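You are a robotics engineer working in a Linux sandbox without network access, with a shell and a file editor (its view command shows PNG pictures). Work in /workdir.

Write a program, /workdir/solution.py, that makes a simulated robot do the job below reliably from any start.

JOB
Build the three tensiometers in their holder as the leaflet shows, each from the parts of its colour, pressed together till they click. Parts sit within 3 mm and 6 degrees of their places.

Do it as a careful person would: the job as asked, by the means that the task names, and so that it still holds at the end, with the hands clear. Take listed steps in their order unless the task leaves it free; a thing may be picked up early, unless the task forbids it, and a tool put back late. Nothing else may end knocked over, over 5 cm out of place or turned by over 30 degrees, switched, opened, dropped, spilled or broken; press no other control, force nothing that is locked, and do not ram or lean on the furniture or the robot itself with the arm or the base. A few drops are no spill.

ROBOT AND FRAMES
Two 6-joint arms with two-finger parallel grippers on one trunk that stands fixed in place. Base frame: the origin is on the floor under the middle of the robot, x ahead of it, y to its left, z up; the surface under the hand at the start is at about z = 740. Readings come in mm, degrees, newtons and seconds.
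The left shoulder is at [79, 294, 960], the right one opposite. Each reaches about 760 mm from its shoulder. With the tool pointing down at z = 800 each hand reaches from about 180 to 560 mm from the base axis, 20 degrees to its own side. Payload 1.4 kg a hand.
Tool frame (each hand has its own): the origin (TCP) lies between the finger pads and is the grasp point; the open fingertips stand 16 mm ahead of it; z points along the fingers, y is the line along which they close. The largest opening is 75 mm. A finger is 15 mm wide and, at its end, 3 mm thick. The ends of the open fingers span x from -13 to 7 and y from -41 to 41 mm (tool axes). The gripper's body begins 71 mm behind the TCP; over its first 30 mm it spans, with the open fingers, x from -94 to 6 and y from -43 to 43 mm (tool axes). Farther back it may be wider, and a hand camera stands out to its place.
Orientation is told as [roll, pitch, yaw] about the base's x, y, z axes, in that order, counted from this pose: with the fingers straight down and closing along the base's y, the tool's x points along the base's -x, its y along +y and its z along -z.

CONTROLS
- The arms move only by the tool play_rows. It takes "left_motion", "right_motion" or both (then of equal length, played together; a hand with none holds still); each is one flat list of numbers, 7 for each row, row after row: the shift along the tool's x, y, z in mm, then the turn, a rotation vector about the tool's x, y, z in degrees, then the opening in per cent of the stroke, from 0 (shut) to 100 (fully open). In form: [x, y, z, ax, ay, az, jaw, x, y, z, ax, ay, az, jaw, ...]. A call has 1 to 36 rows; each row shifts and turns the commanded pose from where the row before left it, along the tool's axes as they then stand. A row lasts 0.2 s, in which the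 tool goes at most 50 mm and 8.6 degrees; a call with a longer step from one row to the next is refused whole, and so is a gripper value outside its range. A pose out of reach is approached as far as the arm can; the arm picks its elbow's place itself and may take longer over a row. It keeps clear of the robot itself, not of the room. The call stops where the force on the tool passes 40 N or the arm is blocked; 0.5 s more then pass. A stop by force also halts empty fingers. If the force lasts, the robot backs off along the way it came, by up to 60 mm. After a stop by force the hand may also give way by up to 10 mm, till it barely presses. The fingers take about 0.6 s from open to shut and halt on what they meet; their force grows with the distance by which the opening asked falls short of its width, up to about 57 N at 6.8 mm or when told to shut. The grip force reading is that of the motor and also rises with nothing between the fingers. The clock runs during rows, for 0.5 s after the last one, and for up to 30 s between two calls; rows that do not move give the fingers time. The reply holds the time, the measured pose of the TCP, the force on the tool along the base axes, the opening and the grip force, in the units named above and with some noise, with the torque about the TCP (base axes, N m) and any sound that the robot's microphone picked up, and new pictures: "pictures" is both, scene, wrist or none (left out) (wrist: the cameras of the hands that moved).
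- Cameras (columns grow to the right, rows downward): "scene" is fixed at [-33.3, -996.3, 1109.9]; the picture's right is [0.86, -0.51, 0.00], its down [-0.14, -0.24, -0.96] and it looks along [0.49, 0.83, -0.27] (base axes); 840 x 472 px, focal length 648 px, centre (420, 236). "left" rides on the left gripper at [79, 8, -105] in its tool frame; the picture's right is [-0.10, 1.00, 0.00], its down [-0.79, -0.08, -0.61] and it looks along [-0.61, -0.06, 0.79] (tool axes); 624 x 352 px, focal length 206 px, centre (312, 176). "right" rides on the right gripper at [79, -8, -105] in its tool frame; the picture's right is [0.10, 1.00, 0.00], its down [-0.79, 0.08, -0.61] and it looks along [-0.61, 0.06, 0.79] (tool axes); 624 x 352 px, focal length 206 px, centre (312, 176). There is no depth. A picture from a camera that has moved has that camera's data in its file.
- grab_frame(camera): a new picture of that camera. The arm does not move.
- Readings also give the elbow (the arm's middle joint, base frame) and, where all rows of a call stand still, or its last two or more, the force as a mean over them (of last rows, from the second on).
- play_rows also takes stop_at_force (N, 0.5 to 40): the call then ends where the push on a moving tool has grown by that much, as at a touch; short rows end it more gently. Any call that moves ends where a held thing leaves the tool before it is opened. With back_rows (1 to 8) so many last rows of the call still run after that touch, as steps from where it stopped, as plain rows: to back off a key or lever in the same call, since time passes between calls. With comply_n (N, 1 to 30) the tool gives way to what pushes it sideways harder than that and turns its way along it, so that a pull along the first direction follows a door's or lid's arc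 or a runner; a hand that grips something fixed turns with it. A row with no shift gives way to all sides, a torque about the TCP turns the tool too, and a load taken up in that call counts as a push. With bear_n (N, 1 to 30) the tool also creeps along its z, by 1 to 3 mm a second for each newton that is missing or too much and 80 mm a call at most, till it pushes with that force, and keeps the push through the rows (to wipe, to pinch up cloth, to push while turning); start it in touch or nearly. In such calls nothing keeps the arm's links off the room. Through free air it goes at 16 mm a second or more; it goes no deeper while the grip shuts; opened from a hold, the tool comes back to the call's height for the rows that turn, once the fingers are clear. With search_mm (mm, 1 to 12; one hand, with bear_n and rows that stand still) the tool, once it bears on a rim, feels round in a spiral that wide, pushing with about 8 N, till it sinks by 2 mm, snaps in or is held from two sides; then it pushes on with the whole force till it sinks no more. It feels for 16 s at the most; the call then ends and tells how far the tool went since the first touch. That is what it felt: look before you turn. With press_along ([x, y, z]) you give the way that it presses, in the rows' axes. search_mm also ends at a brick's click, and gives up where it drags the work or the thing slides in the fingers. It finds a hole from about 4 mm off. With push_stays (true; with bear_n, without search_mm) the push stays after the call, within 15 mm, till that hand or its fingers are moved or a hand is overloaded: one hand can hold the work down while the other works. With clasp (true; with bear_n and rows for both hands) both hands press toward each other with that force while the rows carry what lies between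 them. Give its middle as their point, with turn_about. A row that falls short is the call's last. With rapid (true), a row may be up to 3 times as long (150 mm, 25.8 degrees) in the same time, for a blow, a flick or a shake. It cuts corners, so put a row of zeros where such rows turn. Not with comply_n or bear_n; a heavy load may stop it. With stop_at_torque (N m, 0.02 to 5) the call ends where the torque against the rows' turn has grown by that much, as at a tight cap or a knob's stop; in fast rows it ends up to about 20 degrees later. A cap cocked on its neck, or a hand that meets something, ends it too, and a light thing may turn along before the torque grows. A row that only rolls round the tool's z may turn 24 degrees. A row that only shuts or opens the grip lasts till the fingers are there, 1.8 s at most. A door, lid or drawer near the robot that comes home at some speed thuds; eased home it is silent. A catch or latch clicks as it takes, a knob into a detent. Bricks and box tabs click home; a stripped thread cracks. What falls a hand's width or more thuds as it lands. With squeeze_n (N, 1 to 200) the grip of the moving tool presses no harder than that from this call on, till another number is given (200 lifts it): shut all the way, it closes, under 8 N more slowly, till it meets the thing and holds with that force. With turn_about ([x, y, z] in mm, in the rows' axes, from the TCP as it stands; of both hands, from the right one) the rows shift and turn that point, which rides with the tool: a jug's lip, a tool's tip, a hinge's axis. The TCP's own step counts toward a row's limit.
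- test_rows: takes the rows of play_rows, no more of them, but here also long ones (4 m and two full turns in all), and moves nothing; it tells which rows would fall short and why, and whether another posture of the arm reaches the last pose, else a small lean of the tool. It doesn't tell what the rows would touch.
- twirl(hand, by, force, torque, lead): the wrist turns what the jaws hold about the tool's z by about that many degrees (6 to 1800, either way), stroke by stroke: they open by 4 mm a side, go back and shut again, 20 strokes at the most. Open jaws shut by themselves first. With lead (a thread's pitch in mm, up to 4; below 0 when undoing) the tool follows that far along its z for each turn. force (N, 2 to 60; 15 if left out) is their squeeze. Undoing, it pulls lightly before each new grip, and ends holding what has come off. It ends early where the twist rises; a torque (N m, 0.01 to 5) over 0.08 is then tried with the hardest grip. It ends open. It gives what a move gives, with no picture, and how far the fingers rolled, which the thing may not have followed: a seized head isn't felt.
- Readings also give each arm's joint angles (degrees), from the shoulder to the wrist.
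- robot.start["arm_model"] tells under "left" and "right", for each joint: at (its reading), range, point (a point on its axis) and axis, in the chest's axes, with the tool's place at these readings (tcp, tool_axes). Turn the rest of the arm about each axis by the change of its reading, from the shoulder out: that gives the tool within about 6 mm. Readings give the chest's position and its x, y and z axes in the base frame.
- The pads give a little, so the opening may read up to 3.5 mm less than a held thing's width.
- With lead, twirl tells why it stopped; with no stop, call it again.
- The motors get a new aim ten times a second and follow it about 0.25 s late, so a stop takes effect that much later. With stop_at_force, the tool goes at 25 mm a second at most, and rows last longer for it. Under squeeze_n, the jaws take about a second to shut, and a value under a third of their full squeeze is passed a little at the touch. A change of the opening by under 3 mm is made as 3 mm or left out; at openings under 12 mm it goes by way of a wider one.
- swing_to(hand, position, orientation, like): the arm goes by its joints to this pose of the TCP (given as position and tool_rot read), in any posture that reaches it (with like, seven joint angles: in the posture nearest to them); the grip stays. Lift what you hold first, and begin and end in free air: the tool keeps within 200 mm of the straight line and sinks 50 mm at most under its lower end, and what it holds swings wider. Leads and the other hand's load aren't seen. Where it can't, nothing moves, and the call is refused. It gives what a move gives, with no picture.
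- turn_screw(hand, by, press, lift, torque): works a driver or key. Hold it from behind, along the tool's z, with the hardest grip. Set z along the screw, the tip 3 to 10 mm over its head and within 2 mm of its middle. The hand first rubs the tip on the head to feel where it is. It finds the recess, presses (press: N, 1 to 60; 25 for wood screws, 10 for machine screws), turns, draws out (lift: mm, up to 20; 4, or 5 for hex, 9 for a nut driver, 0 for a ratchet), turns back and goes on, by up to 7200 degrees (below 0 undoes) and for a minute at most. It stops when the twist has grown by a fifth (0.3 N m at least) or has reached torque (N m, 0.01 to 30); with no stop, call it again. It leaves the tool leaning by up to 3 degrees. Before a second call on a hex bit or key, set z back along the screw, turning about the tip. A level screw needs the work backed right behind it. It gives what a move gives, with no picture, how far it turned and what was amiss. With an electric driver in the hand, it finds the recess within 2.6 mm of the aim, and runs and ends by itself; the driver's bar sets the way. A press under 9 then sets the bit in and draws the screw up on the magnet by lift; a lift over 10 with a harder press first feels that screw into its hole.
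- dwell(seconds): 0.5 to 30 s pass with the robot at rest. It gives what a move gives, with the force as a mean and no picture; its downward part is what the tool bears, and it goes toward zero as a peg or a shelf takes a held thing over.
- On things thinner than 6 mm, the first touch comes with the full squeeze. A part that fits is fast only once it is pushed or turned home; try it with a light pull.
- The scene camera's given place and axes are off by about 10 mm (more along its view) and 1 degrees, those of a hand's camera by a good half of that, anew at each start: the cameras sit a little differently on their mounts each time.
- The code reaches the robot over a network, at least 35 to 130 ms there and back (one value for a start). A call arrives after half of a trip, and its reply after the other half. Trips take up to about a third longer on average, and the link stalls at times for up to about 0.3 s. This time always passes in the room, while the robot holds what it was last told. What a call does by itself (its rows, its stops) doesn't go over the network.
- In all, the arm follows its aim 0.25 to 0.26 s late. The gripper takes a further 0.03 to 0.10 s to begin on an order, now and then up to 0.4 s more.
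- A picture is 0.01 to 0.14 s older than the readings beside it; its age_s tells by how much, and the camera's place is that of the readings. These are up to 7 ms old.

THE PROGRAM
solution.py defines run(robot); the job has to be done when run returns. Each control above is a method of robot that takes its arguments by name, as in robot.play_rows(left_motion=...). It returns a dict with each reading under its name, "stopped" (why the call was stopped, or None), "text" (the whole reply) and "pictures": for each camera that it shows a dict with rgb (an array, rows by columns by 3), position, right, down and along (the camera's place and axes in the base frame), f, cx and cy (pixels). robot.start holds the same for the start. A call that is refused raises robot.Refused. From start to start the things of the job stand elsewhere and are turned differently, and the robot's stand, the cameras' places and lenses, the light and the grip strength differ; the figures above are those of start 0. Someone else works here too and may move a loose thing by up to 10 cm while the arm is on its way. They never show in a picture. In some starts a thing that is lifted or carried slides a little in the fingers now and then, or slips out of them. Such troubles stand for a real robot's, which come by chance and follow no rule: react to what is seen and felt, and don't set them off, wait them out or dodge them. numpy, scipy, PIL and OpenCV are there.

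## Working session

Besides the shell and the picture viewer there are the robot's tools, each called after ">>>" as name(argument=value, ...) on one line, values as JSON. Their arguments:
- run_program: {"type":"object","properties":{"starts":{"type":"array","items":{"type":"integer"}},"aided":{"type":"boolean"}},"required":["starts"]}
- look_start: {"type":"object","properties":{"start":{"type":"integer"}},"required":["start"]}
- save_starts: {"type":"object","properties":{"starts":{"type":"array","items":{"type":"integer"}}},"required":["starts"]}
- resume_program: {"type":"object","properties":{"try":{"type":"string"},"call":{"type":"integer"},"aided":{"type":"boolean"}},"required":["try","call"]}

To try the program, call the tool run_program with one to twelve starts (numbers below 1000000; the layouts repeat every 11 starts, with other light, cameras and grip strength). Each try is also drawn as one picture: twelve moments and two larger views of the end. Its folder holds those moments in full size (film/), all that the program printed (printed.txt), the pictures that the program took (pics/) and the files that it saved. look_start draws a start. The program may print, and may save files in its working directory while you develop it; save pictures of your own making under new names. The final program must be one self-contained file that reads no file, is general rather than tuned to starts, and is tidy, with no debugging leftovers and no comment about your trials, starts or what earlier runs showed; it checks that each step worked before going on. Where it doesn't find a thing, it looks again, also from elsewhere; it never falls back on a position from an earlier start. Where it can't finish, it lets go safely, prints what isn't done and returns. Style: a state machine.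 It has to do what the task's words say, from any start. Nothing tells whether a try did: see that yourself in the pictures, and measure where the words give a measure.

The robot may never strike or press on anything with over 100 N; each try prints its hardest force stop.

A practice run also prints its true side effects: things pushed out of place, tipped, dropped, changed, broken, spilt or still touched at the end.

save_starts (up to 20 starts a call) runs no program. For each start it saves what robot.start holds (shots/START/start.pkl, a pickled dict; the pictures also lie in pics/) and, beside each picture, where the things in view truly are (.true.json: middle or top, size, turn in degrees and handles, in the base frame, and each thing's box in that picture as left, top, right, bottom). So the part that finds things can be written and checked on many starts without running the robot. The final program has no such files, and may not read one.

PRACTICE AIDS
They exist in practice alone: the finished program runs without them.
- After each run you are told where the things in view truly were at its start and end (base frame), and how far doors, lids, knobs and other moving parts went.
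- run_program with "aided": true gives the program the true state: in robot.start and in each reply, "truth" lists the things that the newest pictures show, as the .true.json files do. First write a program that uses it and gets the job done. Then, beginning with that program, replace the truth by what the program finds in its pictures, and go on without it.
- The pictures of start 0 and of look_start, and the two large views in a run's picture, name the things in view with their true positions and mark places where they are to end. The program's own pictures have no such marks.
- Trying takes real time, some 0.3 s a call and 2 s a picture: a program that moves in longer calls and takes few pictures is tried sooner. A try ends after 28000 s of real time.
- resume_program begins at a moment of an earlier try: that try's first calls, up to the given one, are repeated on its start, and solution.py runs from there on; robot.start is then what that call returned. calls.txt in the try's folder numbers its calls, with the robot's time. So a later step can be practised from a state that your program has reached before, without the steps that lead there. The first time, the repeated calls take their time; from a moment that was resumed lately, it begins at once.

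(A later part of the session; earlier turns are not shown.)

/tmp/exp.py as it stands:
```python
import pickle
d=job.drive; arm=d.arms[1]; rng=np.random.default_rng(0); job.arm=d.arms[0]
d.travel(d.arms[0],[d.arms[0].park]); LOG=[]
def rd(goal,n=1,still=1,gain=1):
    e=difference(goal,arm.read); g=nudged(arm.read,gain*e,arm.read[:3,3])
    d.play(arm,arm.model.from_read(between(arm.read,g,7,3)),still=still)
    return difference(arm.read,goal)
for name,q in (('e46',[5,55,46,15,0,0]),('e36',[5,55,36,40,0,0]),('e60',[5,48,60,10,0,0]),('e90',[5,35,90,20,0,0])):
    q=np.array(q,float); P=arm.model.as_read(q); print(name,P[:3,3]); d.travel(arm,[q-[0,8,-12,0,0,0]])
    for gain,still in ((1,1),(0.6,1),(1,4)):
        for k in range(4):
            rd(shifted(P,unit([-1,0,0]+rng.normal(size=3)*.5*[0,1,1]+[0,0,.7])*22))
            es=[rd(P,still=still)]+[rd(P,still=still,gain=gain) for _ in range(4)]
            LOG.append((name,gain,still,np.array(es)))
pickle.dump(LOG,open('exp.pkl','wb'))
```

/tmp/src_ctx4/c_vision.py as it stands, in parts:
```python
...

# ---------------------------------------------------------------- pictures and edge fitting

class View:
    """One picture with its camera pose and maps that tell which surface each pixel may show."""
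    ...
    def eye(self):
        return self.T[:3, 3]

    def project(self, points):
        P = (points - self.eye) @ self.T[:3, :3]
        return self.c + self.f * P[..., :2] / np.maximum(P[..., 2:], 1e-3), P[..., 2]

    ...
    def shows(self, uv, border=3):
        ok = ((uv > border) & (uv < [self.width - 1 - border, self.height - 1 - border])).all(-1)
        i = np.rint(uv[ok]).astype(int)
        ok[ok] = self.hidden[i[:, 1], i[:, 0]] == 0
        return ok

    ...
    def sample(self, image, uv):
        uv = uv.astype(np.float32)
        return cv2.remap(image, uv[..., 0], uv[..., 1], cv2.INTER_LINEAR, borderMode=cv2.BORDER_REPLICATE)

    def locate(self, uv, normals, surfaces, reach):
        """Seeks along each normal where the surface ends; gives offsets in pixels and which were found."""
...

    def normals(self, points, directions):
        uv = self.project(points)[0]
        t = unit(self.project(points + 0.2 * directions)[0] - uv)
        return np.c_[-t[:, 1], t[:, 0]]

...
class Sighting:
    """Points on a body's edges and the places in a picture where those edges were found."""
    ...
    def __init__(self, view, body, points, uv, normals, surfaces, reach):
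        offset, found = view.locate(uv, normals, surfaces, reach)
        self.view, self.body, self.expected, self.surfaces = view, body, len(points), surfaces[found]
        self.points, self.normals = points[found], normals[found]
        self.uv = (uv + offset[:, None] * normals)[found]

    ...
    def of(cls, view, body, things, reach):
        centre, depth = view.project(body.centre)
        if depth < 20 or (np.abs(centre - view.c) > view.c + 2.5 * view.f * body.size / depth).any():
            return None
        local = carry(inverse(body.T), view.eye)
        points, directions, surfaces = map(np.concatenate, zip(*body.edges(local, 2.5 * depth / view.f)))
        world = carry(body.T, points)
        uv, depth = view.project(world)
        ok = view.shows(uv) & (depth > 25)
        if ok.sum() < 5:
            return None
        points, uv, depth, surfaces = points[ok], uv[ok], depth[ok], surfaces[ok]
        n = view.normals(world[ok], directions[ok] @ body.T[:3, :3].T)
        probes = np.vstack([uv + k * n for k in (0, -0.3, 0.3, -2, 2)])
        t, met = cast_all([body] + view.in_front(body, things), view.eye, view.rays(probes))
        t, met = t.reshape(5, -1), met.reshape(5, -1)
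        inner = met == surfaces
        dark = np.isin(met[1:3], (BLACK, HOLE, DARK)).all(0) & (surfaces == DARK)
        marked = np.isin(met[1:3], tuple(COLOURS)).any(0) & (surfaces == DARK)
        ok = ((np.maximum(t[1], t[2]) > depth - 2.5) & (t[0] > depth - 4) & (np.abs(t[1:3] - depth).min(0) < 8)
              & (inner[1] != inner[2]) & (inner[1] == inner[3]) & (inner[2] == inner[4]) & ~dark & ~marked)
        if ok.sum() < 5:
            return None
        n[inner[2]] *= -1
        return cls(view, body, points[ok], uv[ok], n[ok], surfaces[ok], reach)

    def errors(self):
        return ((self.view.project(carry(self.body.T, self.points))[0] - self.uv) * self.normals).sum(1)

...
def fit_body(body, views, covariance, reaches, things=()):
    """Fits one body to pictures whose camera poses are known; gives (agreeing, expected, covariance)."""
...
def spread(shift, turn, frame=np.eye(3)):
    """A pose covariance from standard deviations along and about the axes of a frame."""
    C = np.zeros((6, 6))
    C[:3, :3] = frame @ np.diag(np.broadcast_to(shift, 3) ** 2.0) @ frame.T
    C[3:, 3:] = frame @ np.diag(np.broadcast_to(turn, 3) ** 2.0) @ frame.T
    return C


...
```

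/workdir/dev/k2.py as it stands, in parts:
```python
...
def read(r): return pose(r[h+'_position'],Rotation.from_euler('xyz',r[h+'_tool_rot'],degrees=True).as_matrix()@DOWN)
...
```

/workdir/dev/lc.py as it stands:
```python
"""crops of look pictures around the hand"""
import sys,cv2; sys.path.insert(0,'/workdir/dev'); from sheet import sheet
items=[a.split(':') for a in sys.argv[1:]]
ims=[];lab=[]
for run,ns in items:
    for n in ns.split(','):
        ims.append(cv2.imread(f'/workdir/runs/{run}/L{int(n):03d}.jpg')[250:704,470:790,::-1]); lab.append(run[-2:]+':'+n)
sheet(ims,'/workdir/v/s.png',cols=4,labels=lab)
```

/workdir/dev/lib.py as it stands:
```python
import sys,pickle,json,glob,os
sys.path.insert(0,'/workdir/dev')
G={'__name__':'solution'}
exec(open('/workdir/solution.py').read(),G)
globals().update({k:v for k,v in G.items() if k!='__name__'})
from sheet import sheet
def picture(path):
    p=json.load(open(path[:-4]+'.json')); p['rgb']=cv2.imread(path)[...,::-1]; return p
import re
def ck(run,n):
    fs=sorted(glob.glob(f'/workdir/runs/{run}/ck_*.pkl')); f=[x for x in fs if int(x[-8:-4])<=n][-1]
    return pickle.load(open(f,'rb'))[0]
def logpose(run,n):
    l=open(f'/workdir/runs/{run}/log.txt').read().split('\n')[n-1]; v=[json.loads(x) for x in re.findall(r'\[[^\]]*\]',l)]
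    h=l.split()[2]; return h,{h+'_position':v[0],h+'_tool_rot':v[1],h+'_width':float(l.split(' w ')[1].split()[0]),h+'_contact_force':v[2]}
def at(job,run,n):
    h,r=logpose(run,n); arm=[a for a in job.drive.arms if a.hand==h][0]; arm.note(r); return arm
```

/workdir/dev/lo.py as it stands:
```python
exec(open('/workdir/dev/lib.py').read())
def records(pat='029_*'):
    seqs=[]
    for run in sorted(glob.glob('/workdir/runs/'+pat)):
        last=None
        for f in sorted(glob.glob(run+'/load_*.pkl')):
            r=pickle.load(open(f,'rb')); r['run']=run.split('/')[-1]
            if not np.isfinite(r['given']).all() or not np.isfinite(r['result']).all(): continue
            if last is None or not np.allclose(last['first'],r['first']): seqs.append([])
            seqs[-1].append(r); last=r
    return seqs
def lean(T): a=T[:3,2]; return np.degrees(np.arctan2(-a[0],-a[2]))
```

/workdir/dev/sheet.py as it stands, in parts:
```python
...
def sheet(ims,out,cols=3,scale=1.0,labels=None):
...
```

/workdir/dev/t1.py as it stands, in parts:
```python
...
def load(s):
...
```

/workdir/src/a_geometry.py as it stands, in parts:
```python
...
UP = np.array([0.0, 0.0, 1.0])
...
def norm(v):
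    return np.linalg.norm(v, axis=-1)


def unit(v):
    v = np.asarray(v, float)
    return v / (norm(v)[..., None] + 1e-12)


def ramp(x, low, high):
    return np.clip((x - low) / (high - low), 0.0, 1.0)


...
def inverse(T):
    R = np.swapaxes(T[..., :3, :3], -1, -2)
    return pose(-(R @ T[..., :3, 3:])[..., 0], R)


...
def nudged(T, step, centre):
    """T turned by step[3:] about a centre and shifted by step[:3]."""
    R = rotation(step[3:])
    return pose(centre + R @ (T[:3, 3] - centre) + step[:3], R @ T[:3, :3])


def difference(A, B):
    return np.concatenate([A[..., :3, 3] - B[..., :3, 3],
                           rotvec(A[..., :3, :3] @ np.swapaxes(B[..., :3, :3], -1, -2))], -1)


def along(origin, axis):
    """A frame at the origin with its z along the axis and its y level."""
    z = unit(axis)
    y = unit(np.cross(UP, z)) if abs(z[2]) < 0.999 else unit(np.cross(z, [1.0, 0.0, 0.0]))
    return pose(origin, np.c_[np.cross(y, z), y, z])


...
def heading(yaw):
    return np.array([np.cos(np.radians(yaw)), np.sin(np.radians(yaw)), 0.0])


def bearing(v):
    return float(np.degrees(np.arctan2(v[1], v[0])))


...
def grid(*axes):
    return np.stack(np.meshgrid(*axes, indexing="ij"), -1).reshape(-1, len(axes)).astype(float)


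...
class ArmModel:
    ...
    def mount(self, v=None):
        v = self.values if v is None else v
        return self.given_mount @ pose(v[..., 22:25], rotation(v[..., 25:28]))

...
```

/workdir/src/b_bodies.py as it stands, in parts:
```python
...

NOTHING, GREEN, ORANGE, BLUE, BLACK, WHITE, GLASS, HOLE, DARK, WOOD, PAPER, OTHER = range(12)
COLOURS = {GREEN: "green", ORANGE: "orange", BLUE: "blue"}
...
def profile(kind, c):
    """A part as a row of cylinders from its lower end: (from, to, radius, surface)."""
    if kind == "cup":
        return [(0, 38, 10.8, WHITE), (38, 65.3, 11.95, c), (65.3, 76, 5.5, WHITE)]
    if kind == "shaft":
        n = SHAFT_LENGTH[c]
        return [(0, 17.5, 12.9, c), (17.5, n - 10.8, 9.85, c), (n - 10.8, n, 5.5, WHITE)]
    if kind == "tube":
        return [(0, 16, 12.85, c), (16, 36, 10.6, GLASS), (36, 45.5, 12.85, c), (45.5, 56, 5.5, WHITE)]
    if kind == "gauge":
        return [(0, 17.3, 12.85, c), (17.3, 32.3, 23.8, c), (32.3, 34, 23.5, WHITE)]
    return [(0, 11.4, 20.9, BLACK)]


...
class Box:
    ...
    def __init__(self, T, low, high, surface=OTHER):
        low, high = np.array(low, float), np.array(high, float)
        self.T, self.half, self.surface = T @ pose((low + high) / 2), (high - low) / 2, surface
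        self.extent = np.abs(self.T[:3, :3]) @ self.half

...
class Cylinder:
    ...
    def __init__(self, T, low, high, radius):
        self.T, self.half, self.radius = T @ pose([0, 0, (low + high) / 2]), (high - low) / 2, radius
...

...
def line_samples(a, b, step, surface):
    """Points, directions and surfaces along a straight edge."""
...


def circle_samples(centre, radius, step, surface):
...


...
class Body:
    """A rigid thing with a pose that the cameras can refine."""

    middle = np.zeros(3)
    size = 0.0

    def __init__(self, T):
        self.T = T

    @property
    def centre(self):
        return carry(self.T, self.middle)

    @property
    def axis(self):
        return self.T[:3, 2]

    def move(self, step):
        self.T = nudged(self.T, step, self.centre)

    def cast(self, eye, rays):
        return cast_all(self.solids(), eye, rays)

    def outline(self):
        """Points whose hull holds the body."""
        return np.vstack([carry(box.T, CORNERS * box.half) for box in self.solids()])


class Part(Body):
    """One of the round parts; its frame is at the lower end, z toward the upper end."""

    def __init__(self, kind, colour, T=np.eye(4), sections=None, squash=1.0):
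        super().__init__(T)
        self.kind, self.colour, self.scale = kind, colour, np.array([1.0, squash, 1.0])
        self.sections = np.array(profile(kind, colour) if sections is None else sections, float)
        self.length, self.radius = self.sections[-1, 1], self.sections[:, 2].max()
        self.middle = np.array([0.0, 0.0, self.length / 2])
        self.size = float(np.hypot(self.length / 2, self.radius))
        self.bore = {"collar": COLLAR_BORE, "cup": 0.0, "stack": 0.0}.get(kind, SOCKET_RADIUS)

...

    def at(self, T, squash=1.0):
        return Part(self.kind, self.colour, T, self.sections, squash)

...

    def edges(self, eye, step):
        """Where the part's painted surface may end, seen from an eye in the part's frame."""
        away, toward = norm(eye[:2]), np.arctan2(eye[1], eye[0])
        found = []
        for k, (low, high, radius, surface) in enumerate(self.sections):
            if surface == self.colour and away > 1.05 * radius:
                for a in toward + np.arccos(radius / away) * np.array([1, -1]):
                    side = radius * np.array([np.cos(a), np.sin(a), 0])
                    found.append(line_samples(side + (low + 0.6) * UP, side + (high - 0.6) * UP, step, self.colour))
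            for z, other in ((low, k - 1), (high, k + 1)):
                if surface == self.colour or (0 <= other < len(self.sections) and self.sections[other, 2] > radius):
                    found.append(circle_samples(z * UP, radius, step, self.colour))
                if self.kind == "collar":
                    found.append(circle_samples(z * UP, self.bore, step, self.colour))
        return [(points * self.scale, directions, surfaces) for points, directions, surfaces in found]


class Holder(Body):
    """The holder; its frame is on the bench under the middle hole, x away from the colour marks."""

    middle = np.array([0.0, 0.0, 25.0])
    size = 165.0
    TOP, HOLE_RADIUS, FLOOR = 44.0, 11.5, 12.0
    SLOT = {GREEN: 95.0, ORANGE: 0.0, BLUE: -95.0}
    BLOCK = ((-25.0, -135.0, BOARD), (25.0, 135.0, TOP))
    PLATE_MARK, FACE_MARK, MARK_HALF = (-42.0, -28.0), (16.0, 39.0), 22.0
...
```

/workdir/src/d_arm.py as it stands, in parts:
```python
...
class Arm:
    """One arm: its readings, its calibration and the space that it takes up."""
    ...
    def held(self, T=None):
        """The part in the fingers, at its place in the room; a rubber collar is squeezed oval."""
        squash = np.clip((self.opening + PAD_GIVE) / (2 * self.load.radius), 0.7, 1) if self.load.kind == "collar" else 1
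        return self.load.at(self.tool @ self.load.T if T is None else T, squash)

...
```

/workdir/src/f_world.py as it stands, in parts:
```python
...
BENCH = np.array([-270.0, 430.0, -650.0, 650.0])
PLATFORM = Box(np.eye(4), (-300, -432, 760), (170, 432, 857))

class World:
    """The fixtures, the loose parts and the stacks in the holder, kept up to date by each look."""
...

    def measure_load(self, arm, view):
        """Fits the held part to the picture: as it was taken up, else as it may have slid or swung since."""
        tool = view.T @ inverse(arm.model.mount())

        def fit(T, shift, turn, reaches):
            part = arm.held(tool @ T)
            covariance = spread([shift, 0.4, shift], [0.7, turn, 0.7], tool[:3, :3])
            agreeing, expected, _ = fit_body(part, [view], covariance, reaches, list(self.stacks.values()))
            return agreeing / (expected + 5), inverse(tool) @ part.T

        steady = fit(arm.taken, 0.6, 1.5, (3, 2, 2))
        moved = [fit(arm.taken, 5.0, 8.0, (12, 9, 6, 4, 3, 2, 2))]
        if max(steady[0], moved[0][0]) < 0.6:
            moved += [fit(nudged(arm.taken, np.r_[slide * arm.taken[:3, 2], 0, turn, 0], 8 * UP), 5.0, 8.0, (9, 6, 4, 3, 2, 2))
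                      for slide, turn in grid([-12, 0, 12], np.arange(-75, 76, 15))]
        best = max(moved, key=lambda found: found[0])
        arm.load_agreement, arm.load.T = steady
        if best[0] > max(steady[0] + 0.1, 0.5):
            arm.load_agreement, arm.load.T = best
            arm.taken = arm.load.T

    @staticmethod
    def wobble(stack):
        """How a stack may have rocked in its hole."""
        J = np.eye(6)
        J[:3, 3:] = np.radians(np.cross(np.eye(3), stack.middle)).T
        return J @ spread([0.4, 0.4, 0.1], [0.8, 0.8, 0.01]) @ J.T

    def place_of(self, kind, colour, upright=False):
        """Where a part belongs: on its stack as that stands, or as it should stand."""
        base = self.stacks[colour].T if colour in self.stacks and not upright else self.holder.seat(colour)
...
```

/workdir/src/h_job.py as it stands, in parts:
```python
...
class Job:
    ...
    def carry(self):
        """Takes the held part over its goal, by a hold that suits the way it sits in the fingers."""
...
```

```bash
cd /workdir; rm -f /tmp/exp.py
python - <<'E'
import re
p='/workdir/src/b_bodies.py'; s=open(p).read()
s=s.replace("NOTHING, GREEN, ORANGE, BLUE, BLACK, WHITE, GLASS, HOLE, DARK, WOOD, PAPER, OTHER = range(12)","NOTHING, GREEN, ORANGE, BLUE, BLACK, WHITE, GLASS, HOLE, DARK, WOOD, PAPER, OTHER, ANY = range(13)")
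old=s[s.index("    def edges(self, eye, step):\n        \"\"\"Where the part's painted"):s.index("class Holder(Body)")]
new='''    def sides(self, eye, step, section, surface):
        """The two straight outlines of one section, seen from an eye in the part's frame."""
        (low, high, radius, _), away = section, norm(eye[:2])
        if away < 1.05 * radius:
            return []
        sides = (radius * heading(bearing(eye) + sign * np.degrees(np.arccos(radius / away))) for sign in (1, -1))
        return [line_samples(side + (low + 0.6) * UP, side + (high - 0.6) * UP, step, surface) for side in sides]

    def edges(self, eye, step):
        """Where the part's painted surface may end."""
        found = []
        for k, (low, high, radius, surface) in enumerate(self.sections):
            if surface == self.colour:
                found += self.sides(eye, step, self.sections[k], self.colour)
            for z, other in ((low, k - 1), (high, k + 1)):
                if surface == self.colour or (0 <= other < len(self.sections) and self.sections[other, 2] > radius):
                    found.append(circle_samples(z * UP, radius, step, self.colour))
                if self.kind == "collar":
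                    found.append(circle_samples(z * UP, self.bore, step, self.colour))
        return found


class Shape(Part):
    """A part that is known by all of its edges, not by its paint, which shows badly in the shade of the hand."""

    def edges(self, eye, step):
        radii = np.r_[self.bore, self.sections[:, 2], self.bore * (self.kind == "collar")]
        found = [side for section in self.sections for side in self.sides(eye, step, section, ANY)]
        for z, below, above in zip(np.r_[0, self.sections[:, 1]], radii, radii[1:]):
            rims = (below, above) if abs(below - above) > 2 else (max(below, above),)
            found += [circle_samples(z * UP, radius, step, ANY) for radius in rims if radius]
        return found


'''
s=s.replace(old,new)
s=s.replace("    middle = np.zeros(3)\n    size = 0.0\n","    middle, scale, size = np.zeros(3), np.ones(3), 0.0\n")
open(p,'w').write(s)

p='/workdir/src/c_vision.py'; s=open(p).read()
s=s.replace('''    def normals(self, points, directions):''','''    def locate_any(self, uv, normals, reach):
        """Seeks along each normal the nearest clear change of colour; gives offsets in pixels and which were found."""
        d = np.arange(-reach - 1, reach + 1.1, 0.5)
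        lines, aside = uv[:, None] + d[:, None] * normals[:, None], (normals[:, ::-1] * [1, -1])[:, None]
        strip = np.mean([self.sample(self.rgb, lines + k * aside) for k in (-1, 0, 1)], 0)
        slope = norm(strip[:, 2:] - strip[:, :-2])
        before, here, after = slope[:, :-2], slope[:, 1:-1], slope[:, 2:]
        gain = ramp(here / (norm(strip[:, 2:-2]) + 60), G0, G1) * (here > before) * (here >= after)
        best = np.arange(len(uv)), (gain * (1 - 0.6 * (d[2:-2] / reach) ** 2)).argmax(1)
        offset = (d[2:-2] + 0.25 * (before - after) / np.minimum(before - 2 * here + after, -1e-6))[best]
        return offset, (gain[best] > 0) & self.shows(uv + offset[:, None] * normals)

    def normals(self, points, directions):''')
s=s.replace("# ---------------------------------------------------------------- pictures and edge fitting\n","# ---------------------------------------------------------------- pictures and edge fitting\nG0, G1 = 0.05, 0.15\n")
s=s.replace('''        offset, found = view.locate(uv, normals, surfaces, reach)
''','''        offset, found = view.locate_any(uv, normals, reach) if surfaces[0] == ANY else view.locate(uv, normals, surfaces, reach)
''')
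s=s.replace('''        world = carry(body.T, points)
        uv, depth = view.project(world)
        ok = view.shows(uv) & (depth > 25)''','''        points = points * body.scale
        world = carry(body.T, points)
        uv, depth = view.project(world)
        ok = view.shows(uv) & (depth > 25)''')
s=s.replace('''        ok = ((np.maximum(t[1], t[2]) > depth - 2.5) & (t[0] > depth - 4) & (np.abs(t[1:3] - depth).min(0) < 8)
              & (inner[1] != inner[2]) & (inner[1] == inner[3]) & (inner[2] == inner[4]) & ~dark & ~marked)
        if ok.sum() < 5:
            return None
        n[inner[2]] *= -1
''','''        border = (inner[1] != inner[2]) & (inner[1] == inner[3]) & (inner[2] == inner[4]) & ~dark & ~marked
        ok = ((np.maximum(t[1], t[2]) > depth - 2.5) & (t[0] > depth - 4) & (np.abs(t[1:3] - depth).min(0) < 8)
              & (border | (surfaces == ANY)))
        if ok.sum() < 5:
            return None
        n[np.where(surfaces == ANY, t[4] < t[3], inner[2])] *= -1
''')
open(p,'w').write(s)
E
python build.py dev
cat >> dev/lo.py <<'E'
def setup(r):
    arm=Arm(r['hand']); arm.model.values=r['values']; arm.opening=r['opening']; g=r['given']
    v=View(dict(rgb=r['rgb'],f=r['f'],cx=r['c'][0]+.5,cy=r['c'][1]+.5,right=g[:3,0],down=g[:3,1],along=g[:3,2],position=g[:3,3]),arm.model,r['opening'],r['other'],r['light'])
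    arm.load=Part(r['kind'],r['colour'],r['first']); arm.taken=r['first']
    return arm,v,v.T@inverse(arm.model.mount()),[Part('stack',c,T,s) for c,T,s in r['stacks']]
def draw(v,b,things,k=3):
    im=cv2.resize(np.clip((v.rgb/255)**.7*255,0,255).astype(np.uint8),None,fx=k,fy=k,interpolation=cv2.INTER_CUBIC)
    s=Sighting.of(v,b,things,2)
    if s:
        for u,e in zip(v.project(carry(b.T,s.points))[0],s.errors()):
            x,y=np.rint((u+.5)*k-.5).astype(int); im[y:y+2,x:x+2]=(255,0,255) if abs(e)<1 else (255,255,0)
    u=v.project(b.centre)[0]*k; x,y=int(u[0]),int(max(u[1],200))
    return im[y-200:y+200,x-106:x+106][::-1,::-1]
E
cat > dev/l3.py <<'E'
exec(open('/workdir/dev/lo.py').read())
S=records(); ims=[];lab=[]; want=sys.argv[1:]
for s in S:
    out=''
    for r in s[:6]:
        arm,v,tool,st=setup(r); h=arm.held(tool@r['first']); b=Shape(h.kind,h.colour,h.T,squash=h.scale[1])
        a,e,_=fit_body(b,[v],spread([1,.4,1],[.7,2,.7],tool[:3,:3]),(3,2,2),st)
        d=difference(inverse(tool)@b.T,r['first'])
        out+=' %d:%d/%d %.1f,%.1f,%.0f'%(r['n'],a,e,d[0],d[2],d[4])
        if '%s:%d'%(r['run'][-2:],r['n']) in want: ims.append(draw(v,b,st)); lab.append('%s:%d'%(r['run'][-2:],r['n']))
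    if not want: print(r['run'][-2:],r['kind'][:3],'%.0f'%lean(r['first']),out)
if ims: sheet(ims,'/workdir/v/s.png',cols=6,labels=lab)
E
python dev/l3.py 33:12 33:31 33:41 33:54 33:85 35:145 35:132 35:169 37:16 37:27 37:69 38:46
```

```text
2418 lines
```

View /workdir/v/s.png

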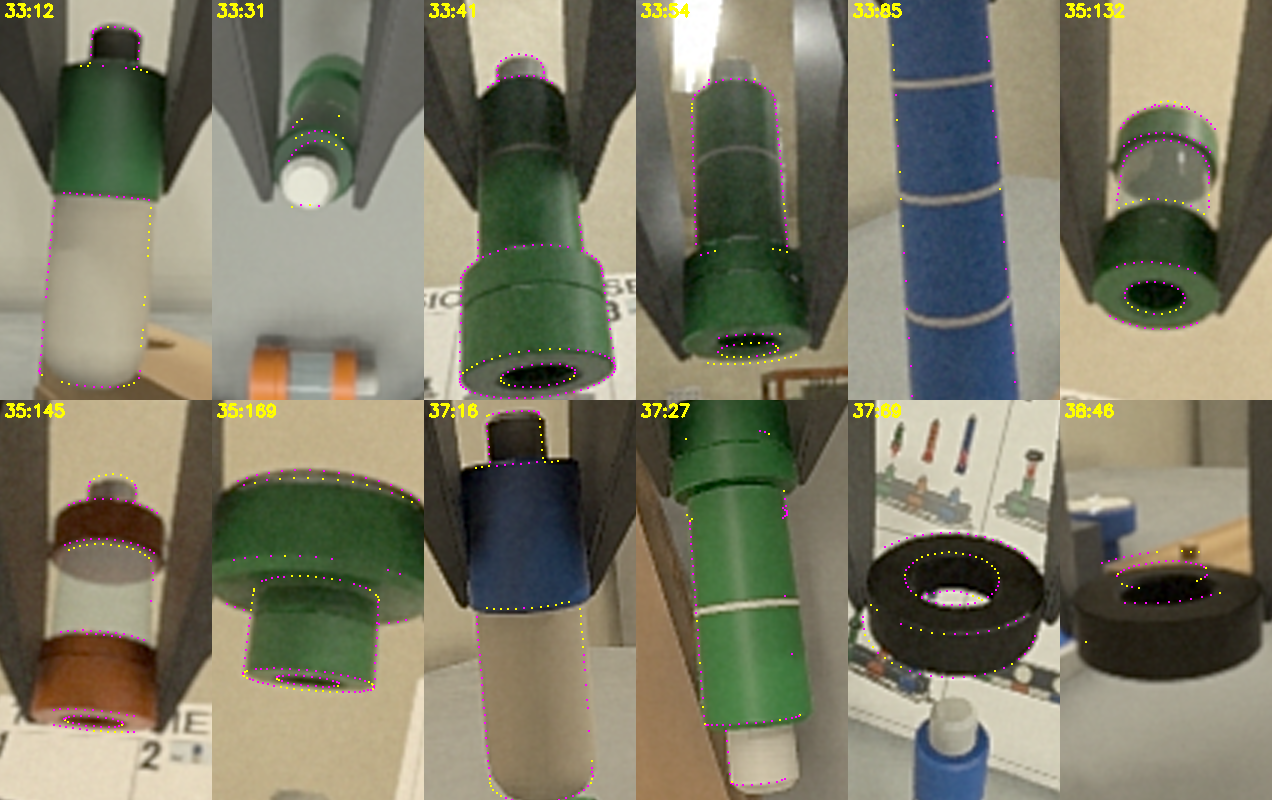

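```bash
cd /workdir; cat > dev/l4.py <<'E'
exec(open('/workdir/dev/lo.py').read())
S=records(); ray=unit([-79,0,112.]); side=np.array([ray[2],0,-ray[0]]); res={}
for s in S:
    rows=[]
    for r in s[:5]:
        arm,v,tool,st=setup(r); h=arm.held(tool@r['first']); row=[]
        for sh,tn,re in ((0.8,1.5,(3,2,2)),(4,7,(8,6,4,3,2,2))):
            b=Shape(h.kind,h.colour,h.T,squash=h.scale[1])
            a,e,_=fit_body(b,[v],spread([sh,.5,sh],[1,tn,1],tool[:3,:3]),re,st)
            T=inverse(tool)@b.T; pad=carry(inverse(r['first']),[0,0,7.]); d=carry(T,pad)-[0,0,7]
            row+=[a,e,d@ray,d@side,difference(T,r['first'])[4]]
        rows.append(row)
    R=np.array(rows); res.setdefault(r['kind'],[]).append('%s:%-3d %4.0f sh %.2f | ray %4.1f~%.1f side %4.1f~%.1f rot %3.0f~%.1f | gain %s'%(r['run'][-2:],s[0]['n'],lean(r['first']),(R[:,0]/(R[:,1]+1)).min(),R[:,7].mean(),R[:,7].std(),R[:,8].mean(),R[:,8].std(),R[:,9].mean(),R[:,9].std(),' '.join('%.0f'%x for x in R[:,5]-R[:,0]-.4*(R[:,6]-R[:,1]))))
for k,v in res.items(): print(k); print('\n'.join(v))
E
python dev/l4.py
```

```text
collar
33:7     38 sh 0.85 | ray -2.0~0.3 side  0.4~0.0 rot  -0~0.0 | gain 0 4
33:91    22 sh 0.53 | ray -0.0~0.4 side  2.7~0.1 rot  -2~0.3 | gain 35 14
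35:119   30 sh 0.70 | ray  1.1~0.7 side  1.6~0.1 rot  -1~0.2 | gain 2 5 10
35:125   30 sh 0.70 | ray  4.1~0.2 side  1.6~0.1 rot  -1~0.5 | gain -2 9 16
35:204   30 sh 0.70 | ray  2.9~0.4 side  2.1~0.1 rot  -1~0.2 | gain 8 5 10
37:56    38 sh 0.19 | ray -1.9~0.2 side  2.6~0.0 rot  -1~0.1 | gain 52 70 35
37:62    37 sh 0.87 | ray  0.7~0.7 side -0.5~0.1 rot  -0~0.1 | gain 3 1 -2
37:68    23 sh 0.67 | ray  3.6~0.3 side -0.2~0.0 rot  -2~0.1 | gain 2 5 9
38:41    22 sh 0.74 | ray  0.2~0.5 side  2.0~0.1 rot  -2~0.1 | gain -0 1
38:46    37 sh 0.27 | ray  0.7~0.9 side -0.3~1.6 rot   4~5.3 | gain -4 -1 22
38:54    37 sh 0.87 | ray -1.8~0.5 side  1.3~0.1 rot  -0~0.1 | gain 2 1 1 3 2
cup
33:12    60 sh 0.59 | ray  0.7~0.6 side  0.1~0.1 rot   1~1.2 | gain -2 1 3
33:18    53 sh 0.67 | ray  1.0~1.9 side -0.6~0.4 rot  -5~0.9 | gain -12 -7 10
33:24    45 sh 0.51 | ray -0.3~1.3 side  0.5~0.2 rot  -2~2.2 | gain 20 12 18
35:10    60 sh 0.58 | ray  0.2~1.5 side -0.6~0.3 rot  -5~2.7 | gain 8 11 6
35:23    53 sh 0.70 | ray  3.6~0.5 side -0.1~0.1 rot  -5~0.3 | gain 1 2 -3
35:31    46 sh 0.48 | ray -0.1~1.1 side  0.8~0.1 rot  -2~2.7 | gain 14 24 14
37:3     53 sh 0.57 | ray  2.9~0.1 side -1.7~0.1 rot  -5~0.5 | gain -7 -8 -6
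37:9     53 sh 0.63 | ray -0.9~1.2 side -0.9~0.3 rot  -7~1.0 | gain 20 3 5
37:15    53 sh 0.51 | ray -0.2~0.5 side  0.1~0.1 rot  -3~1.5 | gain 6 12 -7 11 -4
38:3     45 sh 0.59 | ray  1.0~1.1 side  0.0~0.4 rot  -3~2.7 | gain -10 -2 -2
38:12    45 sh 0.48 | ray  0.5~0.6 side -0.0~0.2 rot  -3~0.7 | gain 1 1 7
38:18    53 sh 0.61 | ray  2.2~2.1 side -0.6~0.5 rot  -5~1.8 | gain 12 -23 -12
shaft
33:30   -60 sh 0.13 | ray -1.4~3.2 side -1.8~1.8 rot   3~2.1 | gain -1 -2 9 -1
33:39    90 sh 0.79 | ray  1.3~0.4 side  0.2~0.2 rot   1~0.1 | gain -1 -5 -7 -1 -3
33:52    75 sh 0.60 | ray  0.2~1.3 side -1.5~0.2 rot   0~0.8 | gain 29 18 30 19 13
33:63   -60 sh 0.17 | ray -2.8~1.4 side -3.7~0.2 rot  -3~5.6 | gain 51 17
33:69    60 sh 0.81 | ray  2.8~1.1 side  1.0~0.2 rot   2~1.3 | gain 6 6 2
33:75    37 sh 0.91 | ray -0.7~0.6 side -0.7~0.2 rot   3~0.1 | gain -3 0 -2
33:81    60 sh 0.68 | ray -2.0~0.3 side  1.0~0.2 rot   3~0.3 | gain 7 13 9 13 10
35:37    90 sh 0.81 | ray  1.0~0.2 side  0.3~0.1 rot  -1~0.2 | gain 0 -0 -1 0 0
35:52    45 sh 0.82 | ray -0.8~0.5 side -1.1~0.1 rot   2~0.4 | gain 5 5 9
35:67    90 sh 0.50 | ray -2.3~0.2 side -4.4~0.1 rot   0~0.3 | gain 27 24 28
35:193  120 sh 0.42 | ray -2.1~2.2 side -2.4~3.0 rot  -0~1.1 | gain 37 10
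35:198   90 sh 0.81 | ray  2.8~0.7 side -0.5~0.5 rot  -1~0.5 | gain 0 -4 -0
37:27  -105 sh 0.40 | ray -8.9~0.3 side -5.1~0.1 rot   4~0.7 | gain 28 21
37:32    60 sh 0.79 | ray  1.2~0.3 side -1.2~0.1 rot   1~0.3 | gain 2 5 6
37:41    38 sh 0.62 | ray  1.0~0.2 side  0.7~0.0 rot   3~0.3 | gain -5 1 49
37:47    53 sh 0.78 | ray  0.9~1.3 side -0.4~0.5 rot  -0~1.4 | gain 23 1 8
38:24    82 sh 0.81 | ray  1.0~0.3 side  0.9~0.0 rot  -1~0.1 | gain 1 11 2
38:35    45 sh 0.90 | ray  2.0~0.1 side  0.9~0.2 rot   2~0.4 | gain 1 0 1
tube
35:5    112 sh 0.24 | ray  1.9~0.6 side -3.4~0.0 rot  -0~0.2 | gain 80 89
35:18   120 sh 0.83 | ray  1.2~0.0 side -0.8~0.1 rot   0~0.0 | gain -3 -7
35:131   90 sh 0.77 | ray -0.9~0.3 side -0.7~0.1 rot   1~0.4 | gain -4 -0
35:138   90 sh 0.64 | ray -0.2~0.3 side -1.2~0.0 rot   1~0.2 | gain 14 0 1
35:144   68 sh 0.63 | ray  1.4~0.4 side -0.5~0.1 rot   0~0.4 | gain 7 7 4 1 0
35:157   83 sh 0.59 | ray -0.5~0.1 side -1.2~0.1 rot   2~0.3 | gain 6 -1 8
35:210   75 sh 0.58 | ray  1.6~0.3 side -0.7~0.1 rot   1~0.0 | gain 3 6 7 7 6
35:223   75 sh 0.73 | ray  1.0~0.7 side  0.5~0.1 rot   1~0.3 | gain -3 1 -1 2 4
35:236   60 sh 0.74 | ray  0.2~0.4 side  0.2~0.1 rot  -1~0.4 | gain -3 -1 6
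37:74    90 sh 0.84 | ray -0.7~0.3 side  0.2~0.0 rot   0~0.2 | gain 0 -1 -1
37:80    90 sh 0.81 | ray -1.5~0.4 side -0.5~0.1 rot   1~0.2 | gain -1 0 -2
37:86   -45 sh 0.26 | ray  0.4~0.2 side  1.5~0.3 rot   5~0.5 | gain 4 11
37:92    22 sh 0.84 | ray -0.0~0.2 side  0.6~0.2 rot   1~0.3 | gain 2 2 5
38:62    90 sh 0.45 | ray -1.5~0.2 side -2.0~0.1 rot   1~1.3 | gain 43 12 11
38:68    90 sh 0.66 | ray -0.5~0.4 side  1.2~0.1 rot   0~0.4 | gain 5 9 11 2 3
38:81    67 sh 0.76 | ray  0.7~0.3 side -0.3~0.1 rot   2~0.1 | gain -1 2 6 1 -1
gauge
35:163 -127 sh 0.54 | ray -7.8~1.5 side -0.5~0.2 rot  -1~1.3 | gain 17 43
35:168   75 sh 0.66 | ray -0.1~0.6 side -0.6~0.1 rot  -2~0.6 | gain 2 6 -1
35:177   30 sh 0.75 | ray -1.3~0.1 side  0.2~0.0 rot   1~0.0 | gain -3 0 3
35:242   37 sh 0.81 | ray -2.3~0.4 side  0.1~0.1 rot  -1~0.1 | gain 2 -4 5
37:103   30 sh 0.79 | ray -3.4~1.2 side  0.7~0.2 rot   1~0.6 | gain 5 5 7
37:109   22 sh 0.70 | ray -2.6~0.6 side  0.5~0.2 rot   1~0.3 | gain 3 10 5
37:115   23 sh 0.68 | ray -1.0~0.4 side  1.7~0.1 rot   1~0.2 | gain 4 3 -3 -1 8
37:132 -127 sh 0.75 | ray -2.5~0.3 side  0.2~0.1 rot  -2~0.0 | gain 11 3
37:140   97 sh 0.80 | ray -0.0~0.2 side -0.7~0.1 rot  -1~0.0 | gain 0 1 1
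38:89    30 sh 0.73 | ray -1.3~0.2 side -0.2~0.0 rot   1~0.2 | gain 0 18 9
38:95    30 sh 0.79 | ray -2.6~0.4 side  0.8~0.0 rot   1~0.1 | gain 1 2 3
```

```bash
cd /workdir; python - <<'E'
p='/workdir/src/b_bodies.py'; s=open(p).read()
s=s.replace("return [(0, 38, 10.8, WHITE), (38,","return [(0, 3, 7.5, WHITE), (3, 38, 10.8, WHITE), (38,")
s=s.replace('''    def __init__(self, kind, colour, T=np.eye(4), sections=None, squash=1.0):
        super().__init__(T)
        self.kind, self.colour, self.scale = kind, colour, np.array([1.0, squash, 1.0])''','''    def __init__(self, kind, colour, T=np.eye(4), sections=None, squash=1.0):
        super().__init__(T)
        self.kind, self.colour, self.scale = kind, colour, np.array([1.0, squash, 1.0])''')
open(p,'w').write(s)
p='/workdir/src/d_arm.py'; s=open(p).read()
s=s.replace("        return self.load.at(self.tool @ self.load.T if T is None else T, squash)","        return Shape(self.load.kind, self.load.colour, self.tool @ self.load.T if T is None else T, squash=squash)")
open(p,'w').write(s)
p='/workdir/src/b_bodies.py'; s=open(p).read()
s=s.replace('''    def at(self, T, squash=1.0):
        return Part(self.kind, self.colour, T, self.sections, squash)''','''    def at(self, T):
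        return Part(self.kind, self.colour, T, self.sections)''')
open(p,'w').write(s)
p='/workdir/src/f_world.py'; s=open(p).read()
old=s[s.index("    def measure_load"):s.index("    @staticmethod\n    def wobble")]
new='''    def measure_load(self, arm, view):
        """Fits the held part to the picture: about as it was taken up, else as it may have slid or swung since."""
        tool = view.T @ inverse(arm.model.mount())
        sight_line = along(np.zeros(3), -arm.model.mount()[:3, 3] * [1, 0, 1])[:3, :3]

        def fit(T, shift, depth, turn, reaches):
            part = arm.held(tool @ T)
            J = np.eye(6)
            J[:3, 3:] = np.radians(np.cross(np.eye(3), part.centre - carry(tool, PAD))).T
            covariance = spread([shift, 0.4, depth], 0, tool[:3, :3] @ sight_line) + spread(0, [0.8, turn, 0.8], tool[:3, :3])
            agreeing, expected, _ = fit_body(part, [view], J @ covariance @ J.T, reaches, list(self.stacks.values()))
            return agreeing / (expected + 15), inverse(tool) @ part.T

        arm.load_agreement, arm.load.T = fit(arm.taken, 2.0, 0.7 if arm.load.kind == "collar" else 1.2, 2.0, (4, 3, 2, 2))
        if arm.load_agreement < GOOD:
            starts = np.vstack([grid([-5, 0, 5], [-6, 0, 6], [0]), grid([0], [0, 8], [-12, 12])])
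            if arm.load_agreement < POOR:
                starts = np.vstack([starts, grid([-12, 0, 12], [-6, 8], [0]), grid([0], [0], np.arange(-75, 76, 15))])
            best = max((fit(nudged(arm.taken, np.r_[x, 0, z, 0, turn, 0], PAD), 4.0, 3.0, 5.0, (7, 5, 3, 2, 2))
                        for x, z, turn in starts), key=lambda found: found[0])
            if best[0] > max(arm.load_agreement + GAIN, LEAST):
                arm.load_agreement, arm.load.T = best
                arm.taken = arm.load.T

'''
s=s.replace(old,new).replace("PLATFORM = Box","PAD = np.array([0.0, 0.0, 7.0])\nGOOD, POOR, GAIN, LEAST = 0.62, 0.45, 0.12, 0.5\nPLATFORM = Box")
open(p,'w').write(s)
E
python build.py dev; cat > dev/l5.py <<'E'
exec(open('/workdir/dev/lo.py').read())
import time
S=records(sys.argv[2] if len(sys.argv)>2 else '029_*'); ray=unit([-79,0,112.]); side=np.array([ray[2],0,-ray[0]]); res={}
class W: pass
t0=time.time(); n=0
for s in S:
    rows=[]; taken=s[0]['first']
    for r in s[:5]:
        arm,v,tool,st=setup(r); arm.taken=taken; w=W(); w.stacks=dict(enumerate(st)); World.measure_load(w,arm,v); ch=arm.taken is not taken; taken=arm.taken; n+=1
        T=arm.load.T; pad=carry(inverse(r['first']),[0,0,7.]); d=carry(T,pad)-[0,0,7]
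        rows.append([arm.load_agreement,d@ray,d@side,difference(T,r['first'])[4],ch]); r['new']=T
    R=np.array(rows)
    if sys.argv[1]=='all' or R[:,4].any() or R[:,0].min()<.55 or R[:,1].std()>.8 or R[:,3].std()>1: res.setdefault(r['kind'],[]).append('%s:%-3d %4.0f '%(r['run'][-2:],s[0]['n'],lean(r['first']))+' | '.join('%.2f%s %.1f %.1f %.0f'%(x[0],'*'*int(x[4]),*x[1:4]) for x in R[:4]))
for k,v in res.items(): print(k); print('\n'.join(v))
print((time.time()-t0)/n); pickle.dump([[r.get('new') for r in s] for s in S],open('/tmp/new.pkl','wb'))
E
python dev/l5.py some
```

```text
2423 lines
cup
33:12    60 0.50 0.0 0.3 1 | 0.62 -0.5 0.2 0 | 0.60 -1.2 0.4 2
37:15    53 0.59 -0.8 0.5 1 | 0.57 -1.1 0.5 1 | 0.69* -3.0 0.3 -2 | 0.65 -2.5 0.5 -1
shaft
33:30   -60 0.17 -0.8 0.2 -0 | 0.14 -0.0 0.1 -1 | 0.12 -0.1 -0.8 1 | 0.13 -0.0 -0.9 1
33:52    75 0.63 0.1 -0.1 -2 | 0.65 -0.7 -0.1 -2 | 0.80* 2.8 -1.7 -1 | 0.80 1.8 -1.7 0
33:63   -60 0.17 0.2 -0.9 -2 | 0.21 0.2 -1.5 -0
35:67    90 0.80* -2.3 -4.6 1 | 0.78 -2.4 -4.4 0 | 0.80 -2.4 -4.4 0
35:193  120 0.74* 0.0 -5.3 -2 | 0.73 -0.2 -5.1 -1
37:27  -105 0.69* -14.3 -5.7 -2 | 0.71 -16.2 -7.0 -1
tube
35:5    112 0.79* 1.7 -3.3 1 | 0.81 1.2 -3.3 -0
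35:210   75 0.52 0.7 -0.8 0 | 0.65 0.7 -0.7 1 | 0.69 0.9 -0.5 1 | 0.68 0.8 -0.5 1
37:86   -45 0.69* -0.6 -10.1 1 | 0.73 -0.4 -9.5 0
38:62    90 0.74* -1.1 -2.1 2 | 0.72 -1.5 -1.9 -0 | 0.68 -1.5 -2.0 -0
collar
35:119   30 0.64 0.0 1.4 -1 | 0.72 0.3 1.5 -1 | 0.74* 4.6 2.0 -2
37:56    38 0.79* -4.7 2.1 0 | 0.84 -4.4 2.2 -0 | 0.82 -4.3 2.2 -0
38:46    37 0.80* -9.5 3.9 0 | 0.83 -9.3 3.9 1 | 0.80 -9.3 4.0 1
gauge
35:163 -127 0.73* -8.2 -0.3 2 | 0.79 -9.2 -0.3 1
37:115   23 0.67 -0.4 1.7 2 | 0.76* 5.5 2.7 -0 | 0.70 5.2 2.8 0 | 0.74 5.2 2.7 0
0.06972804926507484
```

```bash
cd /workdir; grep -A5 -E '^\[(153|470) .*approach' runs/029_start37/printed.txt | cut -c1-140; sed -n '158,162p;475,481p' runs/029_start37/log.txt | cut -c1-130; grep -A5 -E '^\[(238) .*approach' runs/029_start38/printed.txt | cut -c1-140;  sed -n '243,249p' runs/029_start38/log.txt | cut -c1-130; python dev/lc.py 029_start37:26,27,85,86 029_start38:45,46 029_start33:29,30,62,63 029_start35:162,163
```

```text
[153 257s r313] approach green shaft at [362. 150. 751.] t94 left lean -105 h7 cost 3.1 open 33 -> [300.  12. 753.] t93
   look 25 target [92 98] c [362.  149.9 751.1] t93.9
   look 26 target [111 122] c [362.3 150.1 751.1] t94.0
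[159 272s r323] grasp 
   look 27 load 0.87 d [0. 0. 0. 0.] lean -109
[162 276s r328] carry w 25.0
--
[470 767s r824] approach blue tube at [ 475. -463.  753.] t90 right lean -45 h39 cost 2.2 open 33 -> [ 300. -648.  769.] t0
   look 84 target [72 89] c [ 475.4 -463.3  752.6] t89.7
   look 85 target [27 45] c [ 475.9 -463.4  752.7] t89.8
[478 783s r834] grasp 
   look 86 load 0.00 d [-0.  0. -0. -0.] lean -45
[481 787s r839] carry w 24.8
158 271.4 left 5 [353.3, 132.3, 757.0] [9.0, 7.6, -87.2] w 32.9 g 0.1 F [0.6, 0.0, 1.2]  
159 272.4 left 2 [353.6, 130.5, 757.5] [8.5, 7.9, -87.7] w 32.9 g 0.1 F [-0.9, 1.5, 1.8]  
160 273.6 left 2 [353.8, 130.5, 757.3] [8.6, 7.9, -87.7] w 25.0 g 51.8 F [-1.1, 1.1, 1.3]  
161 275.4 left 6 [354.2, 130.8, 801.3] [8.5, 8.0, -87.7] w 25.0 g 52.1 F [1.0, 0.3, -2.2]  
162 276.4 left 2 [354.3, 130.7, 801.4] [8.5, 8.0, -87.7] w 25.0 g 52.1 F [-0.6, -1.1, -1.6]  
475 779.1 right 2 [464.1, -467.7, 791.1] [-2.1, -49.2, -1.9] w 32.2 g 0.1 F [0.6, 0.6, -1.3]  
476 781.0 right 5 [472.0, -471.4, 771.0] [-2.0, -49.1, -2.0] w 32.2 g 0.1 F [-2.6, 1.4, 0.9]  
477 782.1 right 2 [473.8, -471.1, 771.4] [-2.1, -49.3, -1.4] w 32.2 g 0.1 F [-2.0, 1.2, 2.6]  
478 783.1 right 2 [473.8, -469.9, 770.6] [-2.1, -49.3, -1.7] w 32.2 g 0.0 F [-0.2, -0.7, 1.6]  
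479 784.3 right 2 [473.8, -470.0, 770.8] [-2.1, -49.3, -1.7] w 24.8 g 51.9 F [0.0, -0.7, 1.1]  
480 786.1 right 6 [472.8, -469.4, 813.7] [-2.0, -49.1, -1.9] w 24.8 g 51.8 F [-0.6, -0.7, -3.2]  
481 787.1 right 2 [472.9, -469.4, 813.7] [-2.0, -49.1, -1.9] w 24.8 g 51.9 F [0.3, 0.2, -2.1]  
[238 406s r433] approach drip collar at [ 396. -165.  746.] t0 left lean 38 h13 cost 0.8 open 56 -> STACK
   look 44 target [69 69] c [ 396.8 -165.5  745.4] t0.1
   look 45 target [70 70] c [ 397.2 -165.7  745.2] t0.2
[246 422s r444] grasp 
   look 46 load 0.82 d [0. 0. 0. 0.] lean 37
[249 427s r449] carry w 39.1
243 417.8 left 2 [387.3, -155.8, 780.0] [-1.0, -38.0, -50.1] w 56.1 g 0.1 F [-2.8, 3.3, 1.5]  
244 419.7 left 5 [396.5, -166.4, 764.1] [-1.0, -38.2, -50.1] w 56.1 g 0.1 F [-3.0, 3.8, 1.3]  
245 420.6 left 2 [396.3, -165.7, 761.8] [-1.2, -38.0, -50.5] w 56.1 g 0.0 F [2.8, -3.7, -0.1]  
246 421.6 left 2 [396.1, -165.9, 761.9] [-1.2, -38.0, -50.5] w 56.1 g 0.0 F [1.2, -1.2, -1.4]  
247 424.1 left 2 [395.6, -165.8, 763.5] [-1.1, -37.9, -50.2] w 39.1 g 6.9 F [-1.1, 1.7, 0.7]  
248 425.9 left 6 [394.7, -164.0, 806.0] [-1.1, -37.6, -50.3] w 39.1 g 6.6 F [0.8, -0.2, -1.6]  
249 426.9 left 2 [394.7, -164.1, 806.1] [-1.1, -37.6, -50.3] w 39.1 g 5.8 F [1.1, -1.0, -3.2]  
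```

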